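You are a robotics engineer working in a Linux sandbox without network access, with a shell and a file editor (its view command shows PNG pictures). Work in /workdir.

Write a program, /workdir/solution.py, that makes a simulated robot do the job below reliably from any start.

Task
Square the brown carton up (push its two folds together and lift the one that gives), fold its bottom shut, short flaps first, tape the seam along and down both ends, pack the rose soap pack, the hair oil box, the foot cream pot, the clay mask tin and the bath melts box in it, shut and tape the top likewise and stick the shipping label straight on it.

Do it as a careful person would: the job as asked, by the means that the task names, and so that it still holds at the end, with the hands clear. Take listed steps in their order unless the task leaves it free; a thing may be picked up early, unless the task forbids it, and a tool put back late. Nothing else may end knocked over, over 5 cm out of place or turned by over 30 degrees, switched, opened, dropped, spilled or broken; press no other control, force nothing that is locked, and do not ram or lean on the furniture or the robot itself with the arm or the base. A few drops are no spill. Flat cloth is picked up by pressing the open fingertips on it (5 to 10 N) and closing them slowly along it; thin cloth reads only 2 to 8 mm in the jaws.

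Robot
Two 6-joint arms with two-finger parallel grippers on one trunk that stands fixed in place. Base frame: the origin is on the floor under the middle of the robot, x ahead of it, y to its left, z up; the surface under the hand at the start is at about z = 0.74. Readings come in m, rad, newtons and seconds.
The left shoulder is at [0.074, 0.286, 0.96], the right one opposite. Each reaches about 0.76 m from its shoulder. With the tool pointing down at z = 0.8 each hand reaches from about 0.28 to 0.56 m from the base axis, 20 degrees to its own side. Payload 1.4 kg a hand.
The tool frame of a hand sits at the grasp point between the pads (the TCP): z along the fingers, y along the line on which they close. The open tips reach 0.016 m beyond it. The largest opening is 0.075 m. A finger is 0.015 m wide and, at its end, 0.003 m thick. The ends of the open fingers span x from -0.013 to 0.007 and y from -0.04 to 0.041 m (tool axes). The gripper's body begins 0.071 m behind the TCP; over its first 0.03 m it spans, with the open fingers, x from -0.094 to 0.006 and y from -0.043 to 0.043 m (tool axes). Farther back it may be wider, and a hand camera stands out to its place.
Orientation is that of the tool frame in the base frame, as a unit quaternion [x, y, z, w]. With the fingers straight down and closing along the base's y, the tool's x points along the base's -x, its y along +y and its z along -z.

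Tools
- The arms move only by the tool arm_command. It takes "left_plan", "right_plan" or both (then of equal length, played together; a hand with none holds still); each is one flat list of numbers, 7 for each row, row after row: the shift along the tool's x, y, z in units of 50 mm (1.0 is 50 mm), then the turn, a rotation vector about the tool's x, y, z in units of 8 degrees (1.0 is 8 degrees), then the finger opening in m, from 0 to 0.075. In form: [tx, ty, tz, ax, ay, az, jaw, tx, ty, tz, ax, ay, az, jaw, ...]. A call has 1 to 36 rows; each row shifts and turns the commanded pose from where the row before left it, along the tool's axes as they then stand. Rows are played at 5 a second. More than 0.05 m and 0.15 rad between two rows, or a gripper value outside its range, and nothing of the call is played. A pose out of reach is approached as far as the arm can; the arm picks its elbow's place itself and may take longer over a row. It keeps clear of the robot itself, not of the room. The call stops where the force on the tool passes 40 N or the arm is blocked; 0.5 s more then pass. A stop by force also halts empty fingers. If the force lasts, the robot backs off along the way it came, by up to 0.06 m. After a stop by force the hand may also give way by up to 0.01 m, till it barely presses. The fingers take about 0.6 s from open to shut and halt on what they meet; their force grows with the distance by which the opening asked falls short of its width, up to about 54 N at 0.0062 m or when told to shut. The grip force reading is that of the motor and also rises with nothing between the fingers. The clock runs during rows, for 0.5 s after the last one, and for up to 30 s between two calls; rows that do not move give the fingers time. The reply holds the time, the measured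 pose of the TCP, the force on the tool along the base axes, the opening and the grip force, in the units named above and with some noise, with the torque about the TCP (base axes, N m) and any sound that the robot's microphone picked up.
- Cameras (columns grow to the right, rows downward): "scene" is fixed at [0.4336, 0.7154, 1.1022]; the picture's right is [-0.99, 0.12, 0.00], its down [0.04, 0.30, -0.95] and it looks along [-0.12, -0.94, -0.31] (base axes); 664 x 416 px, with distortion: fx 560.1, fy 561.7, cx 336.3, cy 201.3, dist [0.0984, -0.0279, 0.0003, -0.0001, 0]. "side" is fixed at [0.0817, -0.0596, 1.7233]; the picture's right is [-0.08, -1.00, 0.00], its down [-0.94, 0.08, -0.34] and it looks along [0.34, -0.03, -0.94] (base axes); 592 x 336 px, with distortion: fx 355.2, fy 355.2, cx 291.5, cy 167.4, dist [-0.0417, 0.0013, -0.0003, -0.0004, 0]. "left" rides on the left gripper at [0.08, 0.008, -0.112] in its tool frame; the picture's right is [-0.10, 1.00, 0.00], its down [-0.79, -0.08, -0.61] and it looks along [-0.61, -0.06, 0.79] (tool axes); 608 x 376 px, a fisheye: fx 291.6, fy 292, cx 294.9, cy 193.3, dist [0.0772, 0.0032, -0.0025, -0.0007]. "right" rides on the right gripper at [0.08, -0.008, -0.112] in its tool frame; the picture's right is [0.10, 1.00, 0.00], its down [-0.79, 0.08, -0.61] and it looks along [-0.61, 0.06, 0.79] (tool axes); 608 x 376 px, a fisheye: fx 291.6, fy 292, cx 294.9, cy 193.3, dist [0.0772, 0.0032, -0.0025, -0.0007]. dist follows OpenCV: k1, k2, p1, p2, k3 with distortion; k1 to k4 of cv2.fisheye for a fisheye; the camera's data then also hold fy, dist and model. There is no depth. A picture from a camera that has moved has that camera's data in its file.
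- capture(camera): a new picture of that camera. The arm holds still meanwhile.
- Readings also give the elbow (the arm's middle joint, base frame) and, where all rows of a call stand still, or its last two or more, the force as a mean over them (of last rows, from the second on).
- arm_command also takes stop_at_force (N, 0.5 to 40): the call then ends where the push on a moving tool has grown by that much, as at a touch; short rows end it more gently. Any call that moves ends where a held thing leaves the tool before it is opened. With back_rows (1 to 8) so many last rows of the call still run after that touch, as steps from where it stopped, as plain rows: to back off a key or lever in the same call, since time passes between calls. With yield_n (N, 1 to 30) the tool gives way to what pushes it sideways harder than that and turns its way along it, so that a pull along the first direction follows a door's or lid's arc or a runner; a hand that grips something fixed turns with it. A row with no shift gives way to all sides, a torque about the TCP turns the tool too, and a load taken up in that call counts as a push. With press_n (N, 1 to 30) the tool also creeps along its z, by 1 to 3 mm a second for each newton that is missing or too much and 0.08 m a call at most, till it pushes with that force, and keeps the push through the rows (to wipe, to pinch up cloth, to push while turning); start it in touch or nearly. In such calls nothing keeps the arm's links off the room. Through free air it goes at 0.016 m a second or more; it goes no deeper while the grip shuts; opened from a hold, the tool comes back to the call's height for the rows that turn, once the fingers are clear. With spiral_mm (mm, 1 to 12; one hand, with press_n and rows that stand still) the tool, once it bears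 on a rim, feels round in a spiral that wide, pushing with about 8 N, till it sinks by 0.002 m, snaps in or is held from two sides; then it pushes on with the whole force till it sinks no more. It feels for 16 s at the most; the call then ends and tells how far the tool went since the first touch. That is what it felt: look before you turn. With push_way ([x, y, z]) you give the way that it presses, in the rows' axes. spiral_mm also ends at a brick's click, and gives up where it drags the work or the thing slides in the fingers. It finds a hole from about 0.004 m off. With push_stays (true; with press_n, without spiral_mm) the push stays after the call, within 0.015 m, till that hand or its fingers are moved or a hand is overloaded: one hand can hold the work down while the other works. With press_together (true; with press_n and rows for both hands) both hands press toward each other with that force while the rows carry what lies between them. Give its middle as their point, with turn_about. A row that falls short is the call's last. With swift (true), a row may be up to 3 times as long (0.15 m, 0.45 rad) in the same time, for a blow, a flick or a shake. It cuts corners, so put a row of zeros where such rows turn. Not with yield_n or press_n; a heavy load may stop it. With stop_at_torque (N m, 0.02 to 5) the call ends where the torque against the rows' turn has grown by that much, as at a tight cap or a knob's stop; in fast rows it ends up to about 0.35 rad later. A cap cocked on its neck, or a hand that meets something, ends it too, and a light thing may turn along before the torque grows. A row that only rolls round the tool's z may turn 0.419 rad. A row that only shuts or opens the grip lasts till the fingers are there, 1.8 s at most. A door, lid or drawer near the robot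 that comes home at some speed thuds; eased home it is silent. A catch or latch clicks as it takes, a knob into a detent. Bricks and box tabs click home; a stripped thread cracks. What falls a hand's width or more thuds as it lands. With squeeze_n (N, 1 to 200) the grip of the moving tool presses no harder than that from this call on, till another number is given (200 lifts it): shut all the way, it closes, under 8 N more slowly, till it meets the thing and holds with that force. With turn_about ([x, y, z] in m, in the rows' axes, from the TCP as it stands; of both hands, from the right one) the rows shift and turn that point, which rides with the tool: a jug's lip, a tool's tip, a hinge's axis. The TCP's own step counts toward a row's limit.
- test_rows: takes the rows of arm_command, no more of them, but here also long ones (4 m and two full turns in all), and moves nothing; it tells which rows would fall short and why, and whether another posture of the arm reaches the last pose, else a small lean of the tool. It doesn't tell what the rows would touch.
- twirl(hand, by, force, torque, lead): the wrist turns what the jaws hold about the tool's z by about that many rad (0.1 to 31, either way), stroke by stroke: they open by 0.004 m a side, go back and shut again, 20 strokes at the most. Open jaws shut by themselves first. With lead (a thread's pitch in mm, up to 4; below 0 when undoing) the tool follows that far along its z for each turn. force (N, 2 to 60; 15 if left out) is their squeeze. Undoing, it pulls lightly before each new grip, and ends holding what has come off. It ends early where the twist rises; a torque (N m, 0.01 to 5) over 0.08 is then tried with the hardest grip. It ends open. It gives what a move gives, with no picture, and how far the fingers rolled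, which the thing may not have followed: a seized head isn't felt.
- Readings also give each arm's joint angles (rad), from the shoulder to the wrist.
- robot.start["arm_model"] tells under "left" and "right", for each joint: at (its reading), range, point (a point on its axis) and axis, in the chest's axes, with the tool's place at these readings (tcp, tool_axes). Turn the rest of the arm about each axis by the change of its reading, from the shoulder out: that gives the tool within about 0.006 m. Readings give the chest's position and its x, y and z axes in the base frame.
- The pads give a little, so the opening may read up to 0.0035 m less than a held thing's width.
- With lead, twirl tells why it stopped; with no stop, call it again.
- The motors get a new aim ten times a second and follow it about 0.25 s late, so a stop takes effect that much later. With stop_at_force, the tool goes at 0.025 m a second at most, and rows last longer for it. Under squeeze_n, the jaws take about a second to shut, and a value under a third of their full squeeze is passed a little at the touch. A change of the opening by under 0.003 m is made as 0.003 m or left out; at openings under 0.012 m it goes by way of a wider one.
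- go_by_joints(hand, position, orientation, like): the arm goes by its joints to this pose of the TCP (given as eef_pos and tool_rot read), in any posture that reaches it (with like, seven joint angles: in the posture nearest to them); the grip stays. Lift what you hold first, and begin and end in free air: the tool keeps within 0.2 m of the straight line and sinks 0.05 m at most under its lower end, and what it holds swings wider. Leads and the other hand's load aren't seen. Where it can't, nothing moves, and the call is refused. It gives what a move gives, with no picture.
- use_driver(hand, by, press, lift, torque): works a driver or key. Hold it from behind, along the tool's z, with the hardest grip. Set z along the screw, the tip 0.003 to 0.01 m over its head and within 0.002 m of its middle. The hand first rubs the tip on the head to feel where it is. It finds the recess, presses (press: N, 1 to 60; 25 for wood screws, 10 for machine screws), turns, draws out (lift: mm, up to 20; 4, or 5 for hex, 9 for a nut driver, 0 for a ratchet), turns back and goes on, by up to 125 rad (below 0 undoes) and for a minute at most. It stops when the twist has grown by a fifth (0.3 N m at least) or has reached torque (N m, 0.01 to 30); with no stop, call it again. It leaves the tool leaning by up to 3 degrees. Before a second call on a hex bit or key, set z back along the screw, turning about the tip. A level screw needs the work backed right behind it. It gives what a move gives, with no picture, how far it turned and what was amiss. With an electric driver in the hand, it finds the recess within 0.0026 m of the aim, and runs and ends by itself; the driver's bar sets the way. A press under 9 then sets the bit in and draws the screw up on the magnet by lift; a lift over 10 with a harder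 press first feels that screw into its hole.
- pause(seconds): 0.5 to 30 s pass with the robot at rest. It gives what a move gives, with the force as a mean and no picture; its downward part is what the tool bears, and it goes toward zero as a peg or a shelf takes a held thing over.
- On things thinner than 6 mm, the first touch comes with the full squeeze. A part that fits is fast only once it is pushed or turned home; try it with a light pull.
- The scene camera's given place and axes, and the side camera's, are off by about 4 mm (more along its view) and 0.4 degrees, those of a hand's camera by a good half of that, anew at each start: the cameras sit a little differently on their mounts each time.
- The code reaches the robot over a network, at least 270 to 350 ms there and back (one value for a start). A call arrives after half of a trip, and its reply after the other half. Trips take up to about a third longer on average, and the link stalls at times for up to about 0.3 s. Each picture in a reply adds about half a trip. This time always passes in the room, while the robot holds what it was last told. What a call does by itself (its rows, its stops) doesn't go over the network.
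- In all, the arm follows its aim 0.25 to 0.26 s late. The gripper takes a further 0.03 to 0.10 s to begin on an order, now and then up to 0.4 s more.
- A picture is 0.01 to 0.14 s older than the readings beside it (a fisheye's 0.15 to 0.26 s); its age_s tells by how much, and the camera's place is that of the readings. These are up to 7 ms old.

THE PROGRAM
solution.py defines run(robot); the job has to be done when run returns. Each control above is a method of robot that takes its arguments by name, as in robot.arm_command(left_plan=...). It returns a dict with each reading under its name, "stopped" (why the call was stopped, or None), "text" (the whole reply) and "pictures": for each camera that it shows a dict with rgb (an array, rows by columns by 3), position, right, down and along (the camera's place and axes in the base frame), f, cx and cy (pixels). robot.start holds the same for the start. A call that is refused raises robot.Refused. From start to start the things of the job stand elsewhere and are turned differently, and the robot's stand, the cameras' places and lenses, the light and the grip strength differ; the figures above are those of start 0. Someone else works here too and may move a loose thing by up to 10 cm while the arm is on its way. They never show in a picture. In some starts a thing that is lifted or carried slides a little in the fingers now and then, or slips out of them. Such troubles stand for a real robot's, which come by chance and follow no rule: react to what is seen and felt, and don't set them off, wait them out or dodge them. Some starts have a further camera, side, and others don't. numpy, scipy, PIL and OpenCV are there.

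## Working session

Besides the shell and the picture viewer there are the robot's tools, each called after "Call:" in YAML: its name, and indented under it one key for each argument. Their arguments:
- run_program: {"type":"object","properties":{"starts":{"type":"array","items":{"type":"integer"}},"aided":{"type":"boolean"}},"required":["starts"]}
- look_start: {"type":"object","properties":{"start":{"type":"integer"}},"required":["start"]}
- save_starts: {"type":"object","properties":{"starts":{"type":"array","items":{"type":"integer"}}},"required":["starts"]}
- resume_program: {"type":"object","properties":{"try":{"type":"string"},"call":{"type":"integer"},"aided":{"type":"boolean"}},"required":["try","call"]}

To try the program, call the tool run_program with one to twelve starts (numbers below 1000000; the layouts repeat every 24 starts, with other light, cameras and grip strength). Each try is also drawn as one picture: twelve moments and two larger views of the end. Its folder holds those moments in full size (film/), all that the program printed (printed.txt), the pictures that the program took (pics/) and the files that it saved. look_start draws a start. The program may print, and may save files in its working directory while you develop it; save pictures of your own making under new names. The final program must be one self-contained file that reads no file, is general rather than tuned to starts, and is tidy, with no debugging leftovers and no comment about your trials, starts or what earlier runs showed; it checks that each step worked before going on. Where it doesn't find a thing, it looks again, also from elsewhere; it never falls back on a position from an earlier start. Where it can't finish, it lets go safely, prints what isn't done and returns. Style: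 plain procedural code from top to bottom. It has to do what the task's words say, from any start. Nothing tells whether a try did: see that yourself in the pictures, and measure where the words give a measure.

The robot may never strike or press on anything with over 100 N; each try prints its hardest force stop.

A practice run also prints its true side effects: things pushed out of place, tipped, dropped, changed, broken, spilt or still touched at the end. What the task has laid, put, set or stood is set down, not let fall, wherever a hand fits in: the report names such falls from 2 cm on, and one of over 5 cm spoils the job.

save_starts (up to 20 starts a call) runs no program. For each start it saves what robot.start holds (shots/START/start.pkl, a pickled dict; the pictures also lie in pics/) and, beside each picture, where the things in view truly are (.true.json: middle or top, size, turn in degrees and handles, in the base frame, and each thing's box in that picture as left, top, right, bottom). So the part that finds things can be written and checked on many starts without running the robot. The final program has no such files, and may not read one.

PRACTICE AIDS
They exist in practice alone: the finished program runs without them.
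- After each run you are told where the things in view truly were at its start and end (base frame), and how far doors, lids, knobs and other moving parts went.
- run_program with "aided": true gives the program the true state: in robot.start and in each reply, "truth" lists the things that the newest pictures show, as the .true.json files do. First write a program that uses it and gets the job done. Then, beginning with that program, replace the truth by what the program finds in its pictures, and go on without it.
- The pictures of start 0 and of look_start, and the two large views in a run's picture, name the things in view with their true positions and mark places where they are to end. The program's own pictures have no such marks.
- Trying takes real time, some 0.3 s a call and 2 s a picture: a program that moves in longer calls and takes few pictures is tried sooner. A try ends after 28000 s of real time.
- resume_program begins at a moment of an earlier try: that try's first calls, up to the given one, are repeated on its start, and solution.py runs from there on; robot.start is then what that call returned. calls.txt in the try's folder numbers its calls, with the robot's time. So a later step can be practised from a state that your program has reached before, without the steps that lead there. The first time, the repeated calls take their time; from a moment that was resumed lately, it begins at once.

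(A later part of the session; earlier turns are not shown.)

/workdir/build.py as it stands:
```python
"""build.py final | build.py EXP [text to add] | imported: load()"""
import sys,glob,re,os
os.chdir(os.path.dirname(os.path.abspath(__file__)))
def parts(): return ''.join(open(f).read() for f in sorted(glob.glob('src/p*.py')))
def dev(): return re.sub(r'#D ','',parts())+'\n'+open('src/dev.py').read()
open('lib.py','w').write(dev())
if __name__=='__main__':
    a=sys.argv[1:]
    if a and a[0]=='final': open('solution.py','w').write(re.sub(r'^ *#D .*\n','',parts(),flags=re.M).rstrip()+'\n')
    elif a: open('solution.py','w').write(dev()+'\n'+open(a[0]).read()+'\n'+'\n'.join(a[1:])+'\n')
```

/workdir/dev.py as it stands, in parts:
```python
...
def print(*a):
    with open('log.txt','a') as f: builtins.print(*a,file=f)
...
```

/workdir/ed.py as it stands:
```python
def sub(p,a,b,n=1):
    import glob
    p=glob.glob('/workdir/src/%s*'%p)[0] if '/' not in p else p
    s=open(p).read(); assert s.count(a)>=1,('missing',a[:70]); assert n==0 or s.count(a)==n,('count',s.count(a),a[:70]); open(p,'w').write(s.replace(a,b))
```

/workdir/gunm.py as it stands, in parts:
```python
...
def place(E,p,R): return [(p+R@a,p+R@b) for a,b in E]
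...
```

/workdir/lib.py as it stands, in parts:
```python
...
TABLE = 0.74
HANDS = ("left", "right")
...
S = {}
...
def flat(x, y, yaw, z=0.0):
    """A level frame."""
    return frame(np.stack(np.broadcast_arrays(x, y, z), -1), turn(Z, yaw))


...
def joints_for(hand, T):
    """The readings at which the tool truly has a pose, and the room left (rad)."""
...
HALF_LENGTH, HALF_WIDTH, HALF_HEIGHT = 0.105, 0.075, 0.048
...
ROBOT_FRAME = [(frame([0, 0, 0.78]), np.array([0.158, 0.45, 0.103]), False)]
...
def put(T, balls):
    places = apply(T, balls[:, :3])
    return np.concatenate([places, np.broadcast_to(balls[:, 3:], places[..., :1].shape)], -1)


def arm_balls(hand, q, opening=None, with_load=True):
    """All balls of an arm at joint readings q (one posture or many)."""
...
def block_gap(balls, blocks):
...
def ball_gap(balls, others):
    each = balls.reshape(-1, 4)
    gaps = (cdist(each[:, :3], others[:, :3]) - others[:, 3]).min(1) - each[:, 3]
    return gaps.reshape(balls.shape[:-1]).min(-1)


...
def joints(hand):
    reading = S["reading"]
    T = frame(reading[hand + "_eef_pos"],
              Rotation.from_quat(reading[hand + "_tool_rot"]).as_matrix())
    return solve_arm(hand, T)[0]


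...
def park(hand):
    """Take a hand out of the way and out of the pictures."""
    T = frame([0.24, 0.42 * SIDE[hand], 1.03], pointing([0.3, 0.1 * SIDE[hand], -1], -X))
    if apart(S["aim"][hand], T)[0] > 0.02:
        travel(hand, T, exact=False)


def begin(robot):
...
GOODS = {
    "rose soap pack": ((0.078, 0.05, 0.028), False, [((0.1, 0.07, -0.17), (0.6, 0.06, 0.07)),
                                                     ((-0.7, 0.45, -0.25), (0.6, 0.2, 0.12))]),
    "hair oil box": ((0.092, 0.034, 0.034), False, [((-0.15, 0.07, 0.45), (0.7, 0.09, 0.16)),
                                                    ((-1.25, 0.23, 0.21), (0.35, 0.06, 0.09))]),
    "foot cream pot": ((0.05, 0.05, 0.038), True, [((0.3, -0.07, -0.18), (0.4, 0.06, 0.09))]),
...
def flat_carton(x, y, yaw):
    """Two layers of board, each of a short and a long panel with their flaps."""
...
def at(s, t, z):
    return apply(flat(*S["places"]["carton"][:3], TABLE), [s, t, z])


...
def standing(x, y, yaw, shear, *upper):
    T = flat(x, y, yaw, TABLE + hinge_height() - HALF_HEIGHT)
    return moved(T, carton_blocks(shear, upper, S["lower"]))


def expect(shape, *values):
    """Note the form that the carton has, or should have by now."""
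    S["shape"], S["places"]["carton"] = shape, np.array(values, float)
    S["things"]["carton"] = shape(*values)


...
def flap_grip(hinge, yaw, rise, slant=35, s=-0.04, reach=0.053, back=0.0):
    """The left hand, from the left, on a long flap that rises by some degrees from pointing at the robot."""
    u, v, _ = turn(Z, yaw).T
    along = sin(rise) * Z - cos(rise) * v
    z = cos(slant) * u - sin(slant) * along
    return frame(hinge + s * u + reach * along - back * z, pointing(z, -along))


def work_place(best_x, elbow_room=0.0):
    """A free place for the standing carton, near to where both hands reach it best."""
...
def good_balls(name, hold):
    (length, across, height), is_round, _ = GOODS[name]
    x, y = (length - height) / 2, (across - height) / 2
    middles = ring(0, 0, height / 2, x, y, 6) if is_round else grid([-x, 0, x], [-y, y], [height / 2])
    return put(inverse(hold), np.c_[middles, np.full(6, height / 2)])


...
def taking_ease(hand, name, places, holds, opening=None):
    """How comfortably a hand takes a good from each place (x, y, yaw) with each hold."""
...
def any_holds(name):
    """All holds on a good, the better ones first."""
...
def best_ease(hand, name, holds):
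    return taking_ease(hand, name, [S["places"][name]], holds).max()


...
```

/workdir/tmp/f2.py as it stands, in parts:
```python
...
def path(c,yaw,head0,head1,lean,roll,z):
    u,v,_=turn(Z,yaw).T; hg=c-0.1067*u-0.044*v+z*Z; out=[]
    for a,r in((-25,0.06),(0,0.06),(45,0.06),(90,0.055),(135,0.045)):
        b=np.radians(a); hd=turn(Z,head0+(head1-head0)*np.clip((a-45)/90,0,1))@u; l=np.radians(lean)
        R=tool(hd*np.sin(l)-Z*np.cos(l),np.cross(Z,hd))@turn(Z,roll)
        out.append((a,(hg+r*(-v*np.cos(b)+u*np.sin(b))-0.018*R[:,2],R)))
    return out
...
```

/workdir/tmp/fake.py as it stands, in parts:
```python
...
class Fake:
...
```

```bash
cd /workdir; python3 - <<'E'
from ed import sub
sub('p9b','''np.arange(-0.3, -0.08, 0.01)''','''np.arange(-0.24 if elbow_room else -0.22, -0.08, 0.01)''')
sub('p9f','''            rating = np.max([taking_ease(hand, name, places, any_holds(name)).max(1) for hand in HANDS], 0)
            if rating.max() > best[0]:
''','''            rating = np.min([np.max([taking_ease(hand, name, places + off * X, any_holds(name)).max(1)
                                     for hand in HANDS], 0) for off in (0, 0.012)], 0)
            if rating.max() > best[0]:
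''')
sub('p9f','''    things, place = dict(S["things"]), S["places"]["carton"]
    S["lower"] = (90, 90, 90, 90)
    future = standing(*work_place(0.42, 0.08), 90, -8, -40, -22, -40)
    S["things"] = {key: things[key] for key in things if key not in GOODS} | {"carton": future}
    spots = None
    if max(best_ease(hand, name, any_holds(name)) for hand in HANDS) < 0.008:
        S["things"] = things | {"carton": future + flat_carton(*place[:3])}
''','''    things, place = dict(S["things"]), S["places"]["carton"]
    S["lower"] = (90, 90, 90, 90)
    first = standing(*work_place(0.37), 90, 0, 0, 0, 0)
    future = standing(*work_place(0.42, 0.08), 90, -8, -40, -22, -40)
    S["things"] = {key: things[key] for key in things if key not in GOODS} | {"carton": future}
    balls = put(flat(*S["places"][name], TABLE), good_balls(name, np.eye(4)))
    spots = None
    if (block_gap(balls, first + future + flat_carton(*place[:3])) < 0.008
            or max(best_ease(hand, name, any_holds(name)) for hand in HANDS) < 0.008):
        S["things"] = things | {"carton": first + future + flat_carton(*place[:3])}
''')
sub('p9f','''            if not how or score < 0:
                break
            step(name, *how)


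def open''','''            if not how or score < -0.012:
                break
            step(name, *how)


def open''')
E
python3 build.py; sed -n 1,110p src/p9c_shut.py; cat > tmp/t12.py <<'E'
import sys; sys.path.insert(0,'/workdir')
from off import *
begin(Fake(0)); S['lower']=(0,)*4; park('right')
for c in ((0.353,-0.179,-65),(0.325,-0.25,-90),(0.306,-0.298,-98),(0.417,-0.209,-58),(0.37,-0.209,-58),(0.525,-0.19,-90)):
  expect(lying,*c,90); print(c)
  for rise in (25,40):
   for slant in (21,28,35,42):
    out=[]
    for drop,back in ((0.022,0.1),(0.022,0.07),(0,0)):
        T=flap_grip(at(0,-HALF_HEIGHT,0.155-drop),c[2],rise,slant,back=back); q,room=joints_for('left',T); B=arm_balls('left',q,0.05); g=block_gap(B[:,None],ROBOT_FRAME); g[82]=1
        out.append('room %.2f frame %d(%d) arm %d'%(room,1000*g.min(),g.argmin(),1000*ball_gap(B,arm_balls('right',joints('right')))))
    print('  ',rise,slant,' | '.join(out))
E
python3 tmp/t12.py | grep -v travel
```

```text
# ------------------------------------------------------------ shutting the flaps

NEAR, RIGHT, FAR, LEFT = range(4)


def hinge(k):
    """The middle of an upper flap's hinge, and the way in which it shuts."""
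    u, v = axes()
    inward = (v, -u, -v, u)[k]
    out = (HALF_WIDTH, HALF_LENGTH)[k % 2] + BOARD / 2
    return at(0, 0, hinge_height() - 0.004 * (k % 2)) - out * inward, inward


def on_flap(hand, k, angle, reach, R, spot=(0, 0), push=0, aside=0 * X):
    """The fingers' end on the outer face of an upper flap that is folded by an angle."""
    middle, inward = hinge(k)
    normal = cos(angle) * inward - sin(angle) * Z
    point = middle + aside + reach * (sin(angle) * inward + cos(angle) * Z) - 0.003 * normal
    return reaching(hand, point, R, spot, push * normal)


def from_left(lean):
    u = axes()[0]
    return pointing(sin(lean) * u - cos(lean) * Z, -u)


def from_near(lean):
    v = axes()[1]
    return pointing(sin(lean) * v - cos(lean) * Z, -v)


def right_flap_grip(rise=0.0, shift=0.0):
    return reaching("right", hinge(RIGHT)[0] + (0.042 + rise) * Z + shift * axes()[0], from_near(24))


def left_folder(angle, reach, push=0):
    lean, x = np.interp(angle, [30, 90], [45, 31]), np.interp(angle, [22, 67], [-0.008, 0.007])
    return on_flap("left", LEFT, angle, reach, from_left(lean), (x, 0), push)


def right_folder(angle, reach, push=0):
    return on_flap("right", RIGHT, angle, reach, from_near(10), (0, 0), push, 0.005 * axes()[1])


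def wall_stop(gap, rise=0.0, push=0):
    """The left fingertips against the left wall."""
    point = at(-HALF_LENGTH - BOARD - gap, 0, hinge_height() - 0.016 + rise)
    return reaching("left", point, from_left(48), (-0.008, 0), push * axes()[0])


def long_flap_grip(k, angle, back=0.0):
    rise = 90 + (angle if k == NEAR else -angle)
    slant = 30 if S["lower"][0] else 15
    return flap_grip(hinge(k)[0], S["places"]["carton"][2], rise, slant, -0.095, 0.047, back)


def across_short_flaps(rise=0.0, t=-0.008, s=-0.055, out=20):
    """The right fingers lying over both short flaps."""
    u = axes()[0]
    R = turn(u, out) @ pointing(-sin(35) * u - cos(35) * Z, -u)
    t -= 0.5 * rise * np.tan(np.radians(out))
    return touch("right", at(s, t, hinge_height() - 0.002 + rise), R, (-0.008, 0))


def presser(k, rise, push=0):
    """The shut right fingers over a long flap."""
    point = at(0.02, 0.032 if k == FAR else -0.032, hinge_height() + 0.003 + rise)
    return reaching("right", point, from_near(12), push=-push * Z)


def astride_seam(rise, down=0, along=0, s=-0.08):
    """The open left fingertips on both long flaps."""
    point = at(s, 0, hinge_height() + 0.002 + rise)
    return reaching("left", point, from_left(55), (0.007, 0), along * axes()[0] - down * Z)


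def flap_angles():
    return S["places"]["carton"][4:]


def see_flaps(hands, **ranges):
    """Look at the carton after some flaps were folded to within ranges of angles."""
    values = S["places"]["carton"].copy()
    scan = [(4 + WALLS.index(name), range(low, high + 1, 8)) for name, (low, high) in ranges.items()]
    for k, choices in scan:
        values[k] = np.median(choices)
    expect(standing, *values)
    see_carton(*hands, scan=scan)


def fold_short_flaps():
    u = axes()[0]
    S["jaw"]["left"] = 0.0
    travel("left", left_folder(-25, 0.11), 0.0, exact=False)
    move(left=left_folder(-18, 0.062))
    move(left=[left_folder(angle, 0.06) for angle in range(0, 91, 15)], step=0.015)
    move(left=[left_folder(90, 0.05), left_folder(105, 0.05, 3)], step=0.015)
    move(left=[left_folder(45, 0.07), left_folder(0, 0.085), wall_stop(0.03, 0.07)])
    grip("right", 0.03)
    move(right=right_flap_grip(0.07))
    see_flaps(HANDS, left=(35, 75))
    S["jaw"].update(left=0.05, right=0.0)
    move([wall_stop(0.02, 0.03), wall_stop(0.008)], [right_folder(-25, 0.11), right_folder(-22, 0.065)])
    settle(*HANDS)
    arc = ((-5, 0), (0, 1), (15, 4), (30, 5), (45, 5), (60, 5), (75, 5), (90, 4))
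    move([wall_stop(0, 0, push * cos(angle)) for angle, push in arc],
         [right_folder(angle, 0.06, push) for angle, push in arc], step=0.015)
    #D show("right 90"); tru()
    S["jaw"]["left"] = 0.0
    move(left=[wall_stop(0.02), wall_stop(0.02, 0.06), left_folder(40, 0.075)])
(0.353, -0.179, -65)
   25 21 room 0.43 frame -11(39) arm 122 | room 0.44 frame -16(39) arm 104 | room 0.57 frame 10(61) arm 70
   25 28 room 0.58 frame -4(39) arm 101 | room 0.64 frame -10(39) arm 85 | room 0.75 frame 12(61) arm 61
   25 35 room 0.47 frame 2(39) arm 79 | room 0.53 frame -4(39) arm 67 | room 0.65 frame 14(61) arm 52
   25 42 room 0.39 frame 7(30) arm 58 | room 0.44 frame 0(34) arm 49 | room 0.55 frame 16(61) arm 41
   40 21 room 0.60 frame 1(81) arm 123 | room 0.68 frame 2(81) arm 105 | room 0.78 frame 36(61) arm 75
   40 28 room 0.74 frame 19(81) arm 102 | room 0.80 frame 10(81) arm 88 | room 0.90 frame 37(39) arm 67
   40 35 room 0.66 frame 32(31) arm 81 | room 0.71 frame 24(35) arm 71 | room 0.82 frame 36(81) arm 61
   40 42 room 0.61 frame 38(30) arm 60 | room 0.65 frame 30(34) arm 55 | room 0.74 frame 39(39) arm 58
(0.325, -0.25, -90)
   25 21 room 0.21 frame -8(39) arm 161 | room 0.26 frame -9(55) arm 138 | room 0.46 frame 9(56) arm 79
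   25 28 room 0.39 frame -4(39) arm 141 | room 0.42 frame -9(39) arm 120 | room 0.58 frame 9(56) arm 67
   25 35 room 0.59 frame 2(39) arm 121 | room 0.59 frame -4(39) arm 101 | room 0.72 frame 9(55) arm 56
   25 42 room 0.73 frame 8(31) arm 100 | room 0.79 frame 0(35) arm 83 | room 0.87 frame 9(55) arm 46
   40 21 room 0.47 frame 19(39) arm 160 | room 0.56 frame 17(39) arm 135 | room 0.70 frame 34(55) arm 79
   40 28 room 0.56 frame 28(37) arm 141 | room 0.67 frame 20(39) arm 119 | room 0.86 frame 34(39) arm 67
   40 35 room 0.69 frame 34(33) arm 120 | room 0.78 frame 26(37) arm 101 | room 1.03 frame 34(39) arm 56
   40 42 room 0.84 frame 39(30) arm 99 | room 0.91 frame 30(34) arm 82 | room 1.14 frame 35(39) arm 46
(0.306, -0.298, -98)
   25 21 room 0.26 frame -4(55) arm 142 | room 0.31 frame -9(55) arm 117 | room 0.52 frame 6(56) arm 58
   25 28 room 0.41 frame -4(39) arm 123 | room 0.44 frame -7(39) arm 100 | room 0.63 frame 6(55) arm 46
   25 35 room 0.57 frame 2(39) arm 103 | room 0.59 frame -4(39) arm 81 | room 0.74 frame 6(55) arm 34
   25 42 room 0.76 frame 7(30) arm 83 | room 0.76 frame 0(34) arm 63 | room 0.87 frame 7(55) arm 24
   40 21 room 0.59 frame 23(39) arm 140 | room 0.60 frame 20(39) arm 116 | room 0.75 frame 31(55) arm 55
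   40 28 room 0.66 frame 28(39) arm 124 | room 0.77 frame 21(39) arm 100 | room 0.90 frame 31(39) arm 43
   40 35 room 0.76 frame 35(32) arm 104 | room 0.86 frame 26(36) arm 83 | room 1.06 frame 31(39) arm 32
   40 42 room 0.89 frame 38(29) arm 83 | room 0.98 frame 30(33) arm 64 | room 1.20 frame 31(39) arm 20
(0.417, -0.209, -58)
   25 21 room 0.59 frame 0(61) arm 73 | room 0.61 frame 5(60) arm 71 | room 0.75 frame 30(102) arm 76
   25 28 room 0.59 frame 3(55) arm 53 | room 0.64 frame 6(61) arm 52 | room 0.75 frame 36(102) arm 62
   25 35 room 0.49 frame 4(39) arm 31 | room 0.53 frame 9(61) arm 35 | room 0.64 frame 42(102) arm 44
   25 42 room 0.41 frame 8(39) arm -3 | room 0.45 frame 14(61) arm 0 | room 0.54 frame 48(102) arm 28
   40 21 room 0.81 frame 23(81) arm 81 | room 0.81 frame 35(61) arm 78 | room 0.93 frame 63(83) arm 90
   40 28 room 0.74 frame 24(81) arm 65 | room 0.79 frame 33(81) arm 67 | room 0.88 frame 62(83) arm 85
   40 35 room 0.67 frame 38(81) arm 51 | room 0.71 frame 35(81) arm 57 | room 0.80 frame 61(83) arm 70
   40 42 room 0.61 frame 49(39) arm 21 | room 0.65 frame 44(81) arm 31 | room 0.61 frame 59(83) arm 58
(0.37, -0.209, -58)
   25 21 room 0.60 frame -11(39) arm 61 | room 0.64 frame -14(39) arm 51 | room 0.76 frame 18(61) arm 39
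   25 28 room 0.49 frame -4(39) arm 40 | room 0.54 frame -10(39) arm 34 | room 0.66 frame 19(61) arm 32
   25 35 room 0.40 frame 2(39) arm 18 | room 0.45 frame -4(39) arm 14 | room 0.56 frame 20(61) arm 16
   25 42 room 0.34 frame 8(32) arm -2 | room 0.38 frame 0(37) arm -9 | room 0.47 frame 22(61) arm -7
   40 21 room 0.73 frame 1(81) arm 64 | room 0.78 frame 0(81) arm 52 | room 0.88 frame 42(61) arm 52
   40 28 room 0.64 frame 19(81) arm 45 | room 0.69 frame 10(81) arm 37 | room 0.79 frame 39(81) arm 47
   40 35 room 0.58 frame 34(33) arm 27 | room 0.62 frame 26(37) arm 25 | room 0.72 frame 37(81) arm 37
   40 42 room 0.55 frame 40(32) arm 1 | room 0.58 frame 33(36) arm 1 | room 0.65 frame 41(81) arm 21
(0.525, -0.19, -90)
   25 21 room 0.33 frame 68(83) arm 294 | room 0.37 frame 66(83) arm 280 | room 0.56 frame 64(83) arm 241
   25 28 room 0.42 frame 69(83) arm 273 | room 0.46 frame 68(83) arm 261 | room 0.64 frame 64(83) arm 229
   25 35 room 0.53 frame 70(83) arm 251 | room 0.55 frame 68(83) arm 244 | room 0.72 frame 65(83) arm 218
   25 42 room 0.65 frame 70(83) arm 230 | room 0.66 frame 69(83) arm 227 | room 0.81 frame 65(83) arm 208
   40 21 room 0.69 frame 70(83) arm 303 | room 0.70 frame 69(83) arm 287 | room 0.83 frame 65(83) arm 239
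   40 28 room 0.75 frame 71(83) arm 283 | room 0.83 frame 70(83) arm 270 | room 0.95 frame 66(83) arm 227
   40 35 room 0.79 frame 72(83) arm 263 | room 0.90 frame 70(83) arm 254 | room 1.03 frame 66(83) arm 216
   40 42 room 0.87 frame 72(83) arm 244 | room 0.96 frame 70(83) arm 239 | room 1.04 frame 66(83) arm 206
```

```bash
cd /workdir && wc -l src/*.py && cat src/p1_base.py src/p2_world.py
```

```text
    80 src/dev.py
   231 src/p1_base.py
   133 src/p2_world.py
   275 src/p3_motion.py
    85 src/p4_vision.py
   199 src/p5_fit.py
   141 src/p6_things.py
   146 src/p7_survey.py
   149 src/p8_track.py
   158 src/p9a_square.py
    74 src/p9b_stand.py
   222 src/p9c_shut.py
   255 src/p9d_tape.py
    34 src/p9e_turn.py
   377 src/p9f_pack.py
    88 src/p9g_label.py
    74 src/p9z_job.py
  2721 total
"""Square up a flat carton, shut and tape it, pack it, seal it and label it.

Poses are 4 x 4 matrices in the base frame. Lengths are in metres, and angles
in degrees except for the joints.
"""
import contextlib
import itertools
import re

import cv2
import numpy as np
from scipy.spatial.distance import cdist
from scipy.spatial.transform import Rotation

X, Y, Z = np.eye(3)
TABLE = 0.74
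HANDS = ("left", "right")
OTHER = {"left": "right", "right": "left"}
SIDE = {"left": 1, "right": -1}
OPEN = 0.075

# What is known of the robot and of the room, kept up to date during the job.
S = {}


class Failed(Exception):
    """A step could not be done."""


class Slipped(Failed):
    """What a hand held has left it."""


# ------------------------------------------------------------------ geometry

def unit(v):
    v = np.asarray(v, float)
    return v / (np.linalg.norm(v, axis=-1, keepdims=True) + 1e-12)


def cos(degrees):
    return np.cos(np.radians(degrees))


def sin(degrees):
    return np.sin(np.radians(degrees))


def wrap(degrees, period=360):
    return (degrees + period / 2) % period - period / 2


def turn(axis, degrees):
    k = np.cross(np.eye(3), unit(axis))
    a = np.asarray(degrees, float)[..., None, None]
    return np.eye(3) + sin(a) * k + (1 - cos(a)) * (k @ k)


def frame(p=(0, 0, 0), R=np.eye(3)):
    p = np.asarray(p, float)
    T = np.zeros(np.broadcast_shapes(p.shape[:-1], R.shape[:-2]) + (4, 4))
    T[..., :3, :3], T[..., :3, 3], T[..., 3, 3] = R, p, 1
    return T


def flat(x, y, yaw, z=0.0):
    """A level frame."""
    return frame(np.stack(np.broadcast_arrays(x, y, z), -1), turn(Z, yaw))


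def heading(T):
    return np.degrees(np.arctan2(T[1, 0], T[0, 0]))


def nudge(six):
    """A frame from a shift and a rotation vector in degrees."""
    return frame(six[:3], Rotation.from_rotvec(np.radians(six[3:])).as_matrix())


def inverse(T):
    return np.linalg.inv(T)


def apply(T, points):
    return np.asarray(points) @ np.swapaxes(T[..., :3, :3], -1, -2) + (
        T[..., None, :3, 3] if np.ndim(points) > 1 else T[..., :3, 3])


def shifted(T, by):
    return frame(by) @ T


def turned(T, point, axis, degrees):
    return frame(point, turn(axis, degrees)) @ frame(-np.asarray(point)) @ T


def apart(A, B):
    """Distance and angle between two poses."""
    angle = Rotation.from_matrix(A[:3, :3].T @ B[:3, :3]).magnitude()
    return np.linalg.norm(A[:3, 3] - B[:3, 3]), np.degrees(angle)


def blend(A, B, t):
    v = Rotation.from_matrix(A[:3, :3].T @ B[:3, :3]).as_rotvec()
    R = A[:3, :3] @ Rotation.from_rotvec(v * t).as_matrix()
    return frame(A[:3, 3] + (B[:3, 3] - A[:3, 3]) * t, R)


def pointing(z, x):
    """Tool axes with the fingers along z and the camera on the side of x."""
    z = unit(z)
    x = unit(x - z * np.dot(x, z))
    return np.c_[x, np.cross(z, x), z]


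def tip_at(point, R, x=0.0, y=0.0):
    """The pose that puts the spot (x, y) of the fingers' end on a point."""
    return frame(point - R @ [x, y, 0.016], R)


def grid(*values):
    return np.array(list(itertools.product(*values)), float)


# ---------------------------------------------------------------- kinematics

LINKS = np.array([[0, 0, 0], [0.02, 0, 0], [0, 0, 0.264], [0.245, 0, 0.06],
                  [0.074, 0, 0], [0, 0, 0]])
LOWEST = np.array([-2.583, -1.536, 0.035, -1.536, 0.035, -2.059])
HIGHEST = np.array([3.019, 2.059, 3.054, 1.536, 3.107, 2.059])
STIFFNESS = np.array([250, 280, 200, 16, 14.5, 8])
FLANGE = frame([0.1663, 0, -0.044], turn(Y, 90))


def arm_base(hand):
    return np.array([0.06, 0.3 * SIDE[hand], 0.96])


def chain(hand, q):
    """Tool pose, joint places and joint axes of the ideal arm."""
    side = SIDE[hand]
    angles = np.degrees(q) - [0, 0, 90, 0, 90, 0]
    p = arm_base(hand) + np.zeros(angles.shape[:-1] + (3,))
    R = turn(Z, 0 * angles[..., 0])
    places, axes = [], []
    for k, axis in enumerate((-side * Z, Y, Y, Y, side * Z, -side * X)):
        p = p + R @ LINKS[k]
        places.append(p)
        axes.append(R @ axis)
        R = R @ turn(axis, angles[..., k])
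    return frame(p, R) @ FLANGE, np.stack(places, -2), np.stack(axes, -2)


def solve_arm(hand, T):
    """Joint angles of the ideal arm for a pose, and the stretch to spare."""
    side = SIDE[hand]
    x, z = T[..., :3, 0], T[..., :3, 2]
    wrist = (T @ inverse(FLANGE))[..., :3, 3] - arm_base(hand)
    out = unit(wrist * [1, 1, 0])
    pitch = np.arctan2(-z[..., 2], (z * out).sum(-1))
    pitch = np.where(pitch < -2, pitch + 2 * np.pi, pitch)
    swing = np.arcsin(np.clip((z * np.cross(Z, out)).sum(-1), -1, 1))
    down = -np.sin(pitch)[..., None] * out - np.cos(pitch)[..., None] * Z
    roll = np.arctan2((np.cross(down, x) * z).sum(-1), (down * x).sum(-1))
    r = (wrist * out).sum(-1) - 0.02 - 0.074 * np.cos(pitch)
    h = wrist[..., 2] + 0.074 * np.sin(pitch)
    upper, fore = 0.264, np.hypot(0.245, 0.06)
    bend = np.arccos(np.clip(
        (r * r + h * h - upper ** 2 - fore ** 2) / (2 * upper * fore), -1, 1))
    shoulder = np.arctan2(r, h) - np.arctan2(
        fore * np.sin(bend), upper + fore * np.cos(bend))
    elbow = bend + np.arctan2(0.06, 0.245)
    q = np.stack([-side * np.arctan2(out[..., 1], out[..., 0]), shoulder, elbow,
                  pitch - shoulder - elbow + np.pi / 2, np.pi / 2 + side * swing,
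                  -side * roll], -1)
    return q, upper + fore - np.hypot(r, h)


def joint_error(hand, q, fault):
    """How far the joints truly are from their readings: offset, sag and play."""
    T, places, axes = chain(hand, q)
    lumps = np.concatenate([(places[..., 1:4, :] + places[..., 2:5, :]) / 2,
                            places[..., 4:5, :],
                            apply(T, [[-0.03, 0, -0.09]])], -2)
    weights = 9.81 * np.triu(np.ones((5, 5))) * [1.4, 1.0, 0.45, 0.4, 0.7]
    lever = weights @ lumps - weights.sum(1)[:, None] * places[..., 1:, :]
    torque = (np.cross(Z, lever) * axes[..., 1:, :]).sum(-1)
    error = np.zeros(np.shape(q)) + fault[:6]
    error[..., 1:] += fault[18:23] * torque + fault[23:28] * np.tanh(torque / 0.05)
    return np.radians(error)


def footing(hand, fault):
    """How the arm truly stands. Its readings are about right low in front of it."""
    trusted = frame([0.46, 0.29 * SIDE[hand], 0.78], pointing(-Z, -X))
    q = solve_arm(hand, trusted)[0]
    tool = chain(hand, q + joint_error(hand, q, fault))[0]
    return frame(trusted[:3, 3]) @ nudge(fault[6:12]) @ frame(-tool[:3, 3])


def true_chain(hand, q, fault=None):
    """Where the tool, the joints and the wrist's motor truly are at these readings."""
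    fault = S["fault"][hand] if fault is None else fault
    T, places, axes = chain(hand, q + joint_error(hand, q, fault))
    places[..., 5, :] += 0.055 * SIDE[hand] * axes[..., 4, :]
    base = footing(hand, fault)
    return base @ T, apply(base, places)


def joints_for(hand, T):
    """The readings at which the tool truly has a pose, and the room left (rad)."""
    fault = S["fault"][hand]
    true, spare = solve_arm(hand, inverse(footing(hand, fault)) @ T)
    q = true - joint_error(hand, true, fault)
    low, high = np.minimum(q, true) - LOWEST, HIGHEST - np.maximum(q, true)
    return q, np.minimum(np.minimum(low, high).min(-1), 10 * spare - 0.05)


def giving(hand, q, force, point):
    """How far the soft joints give to a force on a point of the tool frame."""
    T, places, axes = chain(hand, q)
    return np.cross(axes, apply(T, point)[..., None, :] - places) @ force / STIFFNESS


def loaded(hand, T, force, point):
    """The pose to ask of the soft joints so that at T a point pushes with a force."""
    q = joints_for(hand, T)[0]
    bent = q + giving(hand, q, force, apply(inverse(T), point))
    return T @ inverse(chain(hand, q)[0]) @ chain(hand, bent)[0]


# -------------------------------------------------------- shapes and clearance
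# The robot and what it holds are balls (x, y, z, radius), and the things of the
# room are blocks (frame, half sizes, whether round).

HALF_LENGTH, HALF_WIDTH, HALF_HEIGHT = 0.105, 0.075, 0.048
FLAP, BOARD = 0.075, 0.0035
WALLS = ("near", "right", "far", "left")
ROBOT_FRAME = [(frame([0, 0, 0.78]), np.array([0.158, 0.45, 0.103]), False)]


def block(x, y, z, T=np.eye(4), is_round=False):
    """The block that spans three ranges in a frame."""
    spans = np.array([x, y, z], float)
    return T @ frame(spans.mean(1)), np.abs(spans[:, 1] - spans[:, 0]) / 2, is_round


def moved(T, blocks):
    return [(T @ F, half, is_round) for F, half, is_round in blocks]


def carton_blocks(shear=90, upper=(0, 0, 0, 0), lower=(0, 0, 0, 0)):
    """Walls and flaps about the carton's middle: x along it, z through the tube."""
    slant = np.array([cos(shear), sin(shear), 0])
    a, b = HALF_LENGTH * X, HALF_WIDTH * slant
    blocks = []
    for k, (middle, along) in enumerate(((-b, X), (a, slant), (b, -X), (-a, -slant))):
        inward = np.cross(Z, along)
        wall = frame(middle - BOARD / 2 * inward, np.c_[along, inward, Z])
        half = (HALF_LENGTH, HALF_WIDTH)[k % 2]
        hinge = HALF_HEIGHT - 0.004 * (k % 2)
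        thick = (-BOARD / 2, BOARD / 2)
        blocks.append(block((-half, half), thick, (-hinge, hinge), wall))
        half -= 0.003 * (k % 2)
        for up, angles in ((1, upper), (-1, lower)):
            fold = wall @ frame(up * hinge * Z, turn(X, -up * angles[k]))
            blocks.append(block((-half, half), thick, (0, up * FLAP), fold))
    return blocks


def rod(a, b, radius, end_radius=None):
    end_radius = end_radius or radius
    n = int(np.linalg.norm(np.subtract(b, a)) / min(radius, end_radius)) + 2
    return np.c_[np.linspace(a, b, n), np.linspace(radius, end_radius, n)]


def hand_balls(opening):
    """Fingers, gripper body and camera in the tool frame."""
    finger = np.vstack([rod((0, 0, 0.011), (0, 0.012, -0.055), 0.007, 0.014),
                        rod((-0.002, 0, 0.011), (-0.042, 0.008, -0.04), 0.007, 0.014),
                        rod((-0.042, 0.01, -0.045), (-0.08, 0.014, -0.06), 0.014),
                        rod((-0.02, 0.012, -0.055), (-0.04, 0.012, -0.055), 0.015)])
    finger[:, 1] += opening / 2
    body = [rod((-0.074, y, -0.083), (-0.014, y, -0.083), 0.023)
            for y in (-0.025, 0, 0.025)]
    return np.vstack([finger, finger * [1, -1, 1, 1], *body,
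                      rod((-0.044, 0, -0.11), (-0.044, 0, -0.18), 0.038),
                      rod((0, 0, -0.125), (0.07, 0, -0.122), 0.011),
                      [[0.085, 0, -0.119, 0.022]]])


def put(T, balls):
    places = apply(T, balls[:, :3])
    return np.concatenate([places, np.broadcast_to(balls[:, 3:], places[..., :1].shape)], -1)


def arm_balls(hand, q, opening=None, with_load=True):
    """All balls of an arm at joint readings q (one posture or many)."""
    T, places = true_chain(hand, q)
    own = hand_balls(max(S["jaw"][hand], width(hand)) if opening is None else opening)
    if with_load and S["held"][hand] is not None:
        own = np.vstack([own, S["held"][hand]])
    t = np.linspace(0, 1, 7)[:, None]
    links = np.concatenate([places[..., [k], :] * (1 - t) + places[..., [k + 1], :] * t
                            for k in (1, 2, 3)], -2)
    links = np.concatenate([links, np.full(links[..., :1].shape, 0.047)], -1)
    motor = np.concatenate([places[..., 5:, :], np.full(places[..., 5:, :1].shape, 0.033)], -1)
    return np.concatenate([put(T, own), links, motor], -2)


def block_gap(balls, blocks):
    gap = np.full(balls.shape[:-2], 1.0)
    for T, half, is_round in blocks:
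        local = np.abs((balls[..., :3] - T[:3, 3]) @ T[:3, :3])
        if is_round:
            local[..., 0], local[..., 1] = np.hypot(local[..., 0], local[..., 1]), 0
        out = local - half
        away = np.linalg.norm(np.maximum(out, 0), axis=-1) + np.minimum(out.max(-1), 0)
        gap = np.minimum(gap, (away - balls[..., 3]).min(-1))
    return gap


def ball_gap(balls, others):
    each = balls.reshape(-1, 4)
    gaps = (cdist(each[:, :3], others[:, :3]) - others[:, 3]).min(1) - each[:, 3]
    return gaps.reshape(balls.shape[:-1]).min(-1)


def clearance(hand, q, opening=None, skip=()):
    """The gap between an arm and all that is not named in skip."""
    balls = arm_balls(hand, q, opening)
    blocks = [b for name, some in S["things"].items() if name not in skip for b in some]
    gap = block_gap(balls, blocks + ROBOT_FRAME + S["room"])
    camera_as_read = put(chain(hand, q)[0], np.array([[0.085, 0, -0.119, 0.025]]))
    gap = np.minimum(gap, block_gap(camera_as_read, ROBOT_FRAME))
    if "table" not in skip:
        gap = np.minimum(gap, (balls[..., 2] - balls[..., 3]).min(-1) - TABLE)
    if "arm" not in skip:
        gap = np.minimum(gap, ball_gap(balls, arm_balls(OTHER[hand], joints(OTHER[hand]))) - 0.02)
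    return gap


def ease(hand, poses, opening=None, skip=()):
    """How comfortable each pose is, in metres of clearance or of reach."""
    q, room = joints_for(hand, np.asarray(poses))
    return np.minimum(room * 0.1, clearance(hand, q, opening, skip))


def choose(hand, poses_of, options, opening=None, skip=(), enough=0.015):
    """The first option whose poses are all comfortable, or else the best one."""
    best, chosen = -np.inf, None
    for option in options:
        poses = np.array(poses_of(*option))
        if joints_for(hand, poses)[1].min() * 0.1 <= best:
            continue
        score = ease(hand, poses, opening, skip).min()
        if score > best + 0.001:
            best, chosen = score, tuple(option)
        if best >= enough:
            break
    #D log("choose", hand, poses_of.__name__, np.array(chosen), "ease %.3f" % best)
    return chosen, best
```

```bash
cd /workdir && cat src/p3_motion.py
```

```text
# -------------------------------------------------------------------- motion

def joints(hand):
    reading = S["reading"]
    T = frame(reading[hand + "_eef_pos"],
              Rotation.from_quat(reading[hand + "_tool_rot"]).as_matrix())
    return solve_arm(hand, T)[0]


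def pose(hand):
    return true_chain(hand, joints(hand))[0]


def width(hand):
    return S["reading"][hand + "_width"]


def force(hand):
    return np.array(S["reading"][hand + "_force"])


def rebase(hand):
    """Take the place where the arm stands as the place where it is told to be."""
    S["sent"][hand] = chain(hand, joints(hand))[0]
    S["aim"][hand] = pose(hand)
    S["trim"][hand] = np.zeros(6)


def note(reply):
    S["reading"] = reply
    S["heard"] += [line for line in reply["text"].splitlines() if line.startswith("heard")]


def after_stop(moving):
    """A stop makes both arms give up their aims. One that was at rest takes its own up again."""
    for hand in HANDS:
        S["sent"][hand] = chain(hand, joints(hand))[0]
    for hand in HANDS:
        if hand not in moving and apart(S["aim"][hand], pose(hand))[0] > 0.005:
            move(**{hand: S["aim"][hand]})


def false_alarm(why, hands):
    """A flap that slides in the fingers is not lost, a stretched arm misreads its force,
    and a row that falls a little short is good enough."""
    if not why:
        return max(map(float, re.findall(r"short by ([\d.]+) m", S["reading"]["text"])), default=1) < 0.013
    if "left the tool" in why:
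        return S["load"] is None
    return "its limit" in why and any(solve_arm(hand, pose(hand))[1] < 0.025 for hand in hands)


def play(paths, **options):
    """Run through joint readings, row by row. Tells whether all rows were played."""
    done, total, alarms = 0, len(next(iter(paths.values()))), 0
    while done < total:
        rows = {}
        for hand, path in paths.items():
            q = np.array(path[done:done + 35])
            q += S["trim"][hand] + giving(hand, q, *S["weight"][hand])
            poses = list(chain(hand, np.clip(q, LOWEST + 0.005, HIGHEST - 0.005))[0])
            rows[hand + "_plan"] = []
            for T in poses:
                step = inverse(S["sent"][hand]) @ T
                shift = step[:3, 3] / 0.05
                spin = Rotation.from_matrix(step[:3, :3]).as_rotvec(degrees=True) / 8
                shift, spin = (v / max(1, np.linalg.norm(v) / 0.995) for v in (shift, spin))
                rows[hand + "_plan"] += [*shift.tolist(), *spin.tolist(), S["jaw"][hand]]
                S["sent"][hand] = S["sent"][hand] @ nudge(np.r_[shift * 0.05, spin * 8])
        note(S["robot"].arm_command(**rows, **options))
        why = S["reading"]["stopped"] or ""
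        if not why and "out of reach" not in S["reading"]["text"]:
            done += len(poses)
        elif false_alarm(why, paths) and alarms < (3 if why else 10):
            alarms += 1
            row = int(re.search(r"row (\d+)", (why or S["reading"]["text"]) + " row 1")[1])
            done += max(1, min(len(poses) - 1, row - bool(why)))
            if why:
                after_stop(paths)
            else:
                S["sent"].update({hand: chain(hand, joints(hand))[0] for hand in paths})
        else:
            for hand in paths:
                rebase(hand)
            if why:
                after_stop(paths)
            if "left the tool" in why:
                raise Slipped("a thing has slipped from the fingers")
            return False
    return True


def move(left=None, right=None, step=0.025, **options):
    """Move one hand or both in straight lines through a pose or a list of poses."""
    ways = {hand: np.reshape(way, (-1, 4, 4))
            for hand, way in zip(HANDS, (left, right)) if way is not None}
    dense = {hand: [] for hand in ways}
    for goals in zip(*ways.values()):
        sizes = np.array([apart(S["aim"][h], T) for h, T in zip(ways, goals)])
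        rows = int((sizes / [step, min(6, step * 400)]).max()) + 1
        for hand, T in zip(ways, goals):
            dense[hand] += [blend(S["aim"][hand], T, (k + 1) / rows) for k in range(rows)]
            S["aim"][hand] = T
    paths = {}
    for hand, poses in dense.items():
        q, room = joints_for(hand, np.array(poses))
        #D check_path(hand, q, room)
        if room.min() < -0.25:
            for each in ways:
                rebase(each)
            raise Failed("a place is out of reach of the %s arm" % hand)
        paths[hand] = np.clip(q, LOWEST, HIGHEST)
    return play(paths, **options)


def settle(*hands, within=0.0015):
    """In free air, trim the joints' aims until the hands are where they should be."""
    for _ in range(2):
        paths = {}
        for hand in hands:
            distance, angle = apart(pose(hand), S["aim"][hand])
            if distance > within or angle > 1.2:
                q = joints_for(hand, S["aim"][hand])[0]
                trim = S["trim"][hand] + 0.8 * (q - joints(hand))
                S["trim"][hand] = np.clip(trim, -0.04, 0.04)
                paths[hand] = [q, q]
        if paths:
            play(paths)


def go(hand, way, **options):
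    """Move in straight lines to a free place and arrive there exactly."""
    done = move(**{hand: way}, **options)
    if done:
        settle(hand)
    return done


def slide(hand, by, **options):
    return move(**{hand: shifted(S["aim"][hand], by)}, **options)


def touch(hand, point, R, spot=(0, 0), push=None):
    """The pose that puts a spot of the fingers' end on a point, and makes it push."""
    T = tip_at(point, R, *spot)
    return T if push is None else loaded(hand, T, push, point)


def reaching(hand, point, R, spot=(0, 0), push=None):
    """As touch, but leaning about the line of the fingertips as far as the reach asks."""
    leans = np.arange(-40, 41)
    options = turn(R[:, 1], leans) @ R
    room = joints_for(hand, tip_at(point, options, *spot))[1]
    best = np.argmax(np.minimum(room, 0.1) - 0.001 * np.abs(leans))
    return touch(hand, point, options[best], spot, push)


def feel(hand, way, push=7):
    """Go along a way until something is touched. Tells whether it was."""
    return not slide(hand, way, step=0.005, stop_at_force=push)


def grip(hand, opening, squeeze=200):
    S["jaw"][hand] = opening
    note(S["robot"].arm_command(**{hand + "_plan": [0.0] * 6 + [opening]}, squeeze_n=squeeze))
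    if S["reading"]["stopped"]:
        rebase(hand)
        after_stop([hand])


def carry(hand, balls=None, newtons=0.0, middle=Z):
    """Note what a hand holds: its balls, its weight and its middle in the tool frame."""
    S["held"][hand], S["weight"][hand] = balls, (newtons * Z, middle)


def wait(seconds):
    note(S["robot"].pause(seconds=seconds))


def joint_line(hand, a, b):
    """Postures from a to b, close enough together to be rows."""
    steps = np.diff(chain(hand, np.linspace(a, b, 21))[0], axis=0)
    shift = np.linalg.norm(steps[:, :3, 3], axis=1).max()
    spin = np.linalg.norm(steps[:, :3, :3], axis=(1, 2)).max() / np.sqrt(2)
    rows = max(20 * shift / 0.035, 20 * spin / 0.135, np.abs(b - a).max() / 0.13)
    return np.linspace(a, b, int(rows) + 2)[1:]


def plan(hand, start, goal, opening, skip):
    """Corner postures of a free way, found by growing a tree from each end."""
    ends = np.array([start, goal])
    tight = clearance(hand, ends, opening, skip) - 0.003

    def free(a, b):
        q = joint_line(hand, a, b)
        needed = (tight + 0.04 * cdist(q, ends)).min(1)
        return (clearance(hand, q, opening, skip) > np.minimum(needed, 0.025)).all()

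    def way_back(tree, k):
        return [] if k is None else [tree[k][0]] + way_back(tree, tree[k][1])

    def nearest(tree, q):
        return int(cdist([q], [node for node, _ in tree]).argmin())

    random = np.random.default_rng(0)
    trees = [[(start, None)], [(goal, None)]]
    way = [start, goal] if free(start, goal) else None
    for k in range(1500):
        if way:
            break
        mine, theirs = trees[k % 2], trees[1 - k % 2]
        middle = start + (goal - start) * random.random() - [0, 0.15, 0.1, 0, 0, 0]
        sample = np.clip(random.normal(middle, 0.3 + k / 1500), LOWEST + 0.05, HIGHEST - 0.05)
        sample[2] = max(sample[2], 0.4)
        i = nearest(mine, sample)
        towards = sample - mine[i][0]
        q = mine[i][0] + towards * min(1, random.uniform(0.1, 0.8) / np.linalg.norm(towards))
        if free(mine[i][0], q):
            mine.append((q, i))
            j = nearest(theirs, q)
            if free(q, theirs[j][0]):
                way = way_back(mine, len(mine) - 1)[::-1] + way_back(theirs, j)
                way = way[::-1] if k % 2 else way
    if not way:
        raise Failed("no free way for the %s arm" % hand)
    corners = [0]
    while corners[-1] < len(way) - 1:
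        i = corners[-1]
        corners.append(next(j for j in range(len(way) - 1, i, -1)
                            if j == i + 1 or free(way[i], way[j])))
    return [way[i] for i in corners]


def travel(hand, goal, opening=None, skip=(), exact=True):
    """Go round everything to a pose in free air."""
    end, room = joints_for(hand, goal)
    if room < -0.1:
        raise Failed("a place is out of reach of the %s arm" % hand)
    widest = max(width(hand), S["jaw"][hand], opening or 0)
    if opening is not None:
        S["jaw"][hand] = opening
    for _ in range(3):
        start = joints_for(hand, S["aim"][hand])[0]
        corners = plan(hand, start, np.clip(end, LOWEST, HIGHEST), widest, skip)
        path = [q for a, b in zip(corners, corners[1:]) for q in (*joint_line(hand, a, b), b)]
        S["aim"][hand] = goal
        #D log("travel", hand, len(corners), "corners", len(path), "rows")
        if play({hand: path}):
            if exact:
                settle(hand)
            return
        slide(hand, 0.02 * Z)
    raise Failed("the %s arm is held up on its way" % hand)


def park(hand):
    """Take a hand out of the way and out of the pictures."""
    T = frame([0.24, 0.42 * SIDE[hand], 1.03], pointing([0.3, 0.1 * SIDE[hand], -1], -X))
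    if apart(S["aim"][hand], T)[0] > 0.02:
        travel(hand, T, exact=False)


def begin(robot):
    S.clear()
    S.update(robot=robot, reading=robot.start, heard=[], things={}, room=[], places={},
             sent={}, aim={}, trim={}, mount={}, fixed={}, white={}, load=None, shape=None,
             fault=dict.fromkeys(robot.start["pictures"], np.zeros(6)),
             jaw=dict.fromkeys(HANDS, OPEN), held=dict.fromkeys(HANDS),
             weight=dict.fromkeys(HANDS, (0 * Z, Z)))
    S["fault"].update(left=USUAL_FAULT, right=USUAL_FAULT)
    for hand in HANDS:
        rebase(hand)
        S["mount"][hand] = inverse(pose(hand)) @ given_frame(robot.start["pictures"][hand])
```

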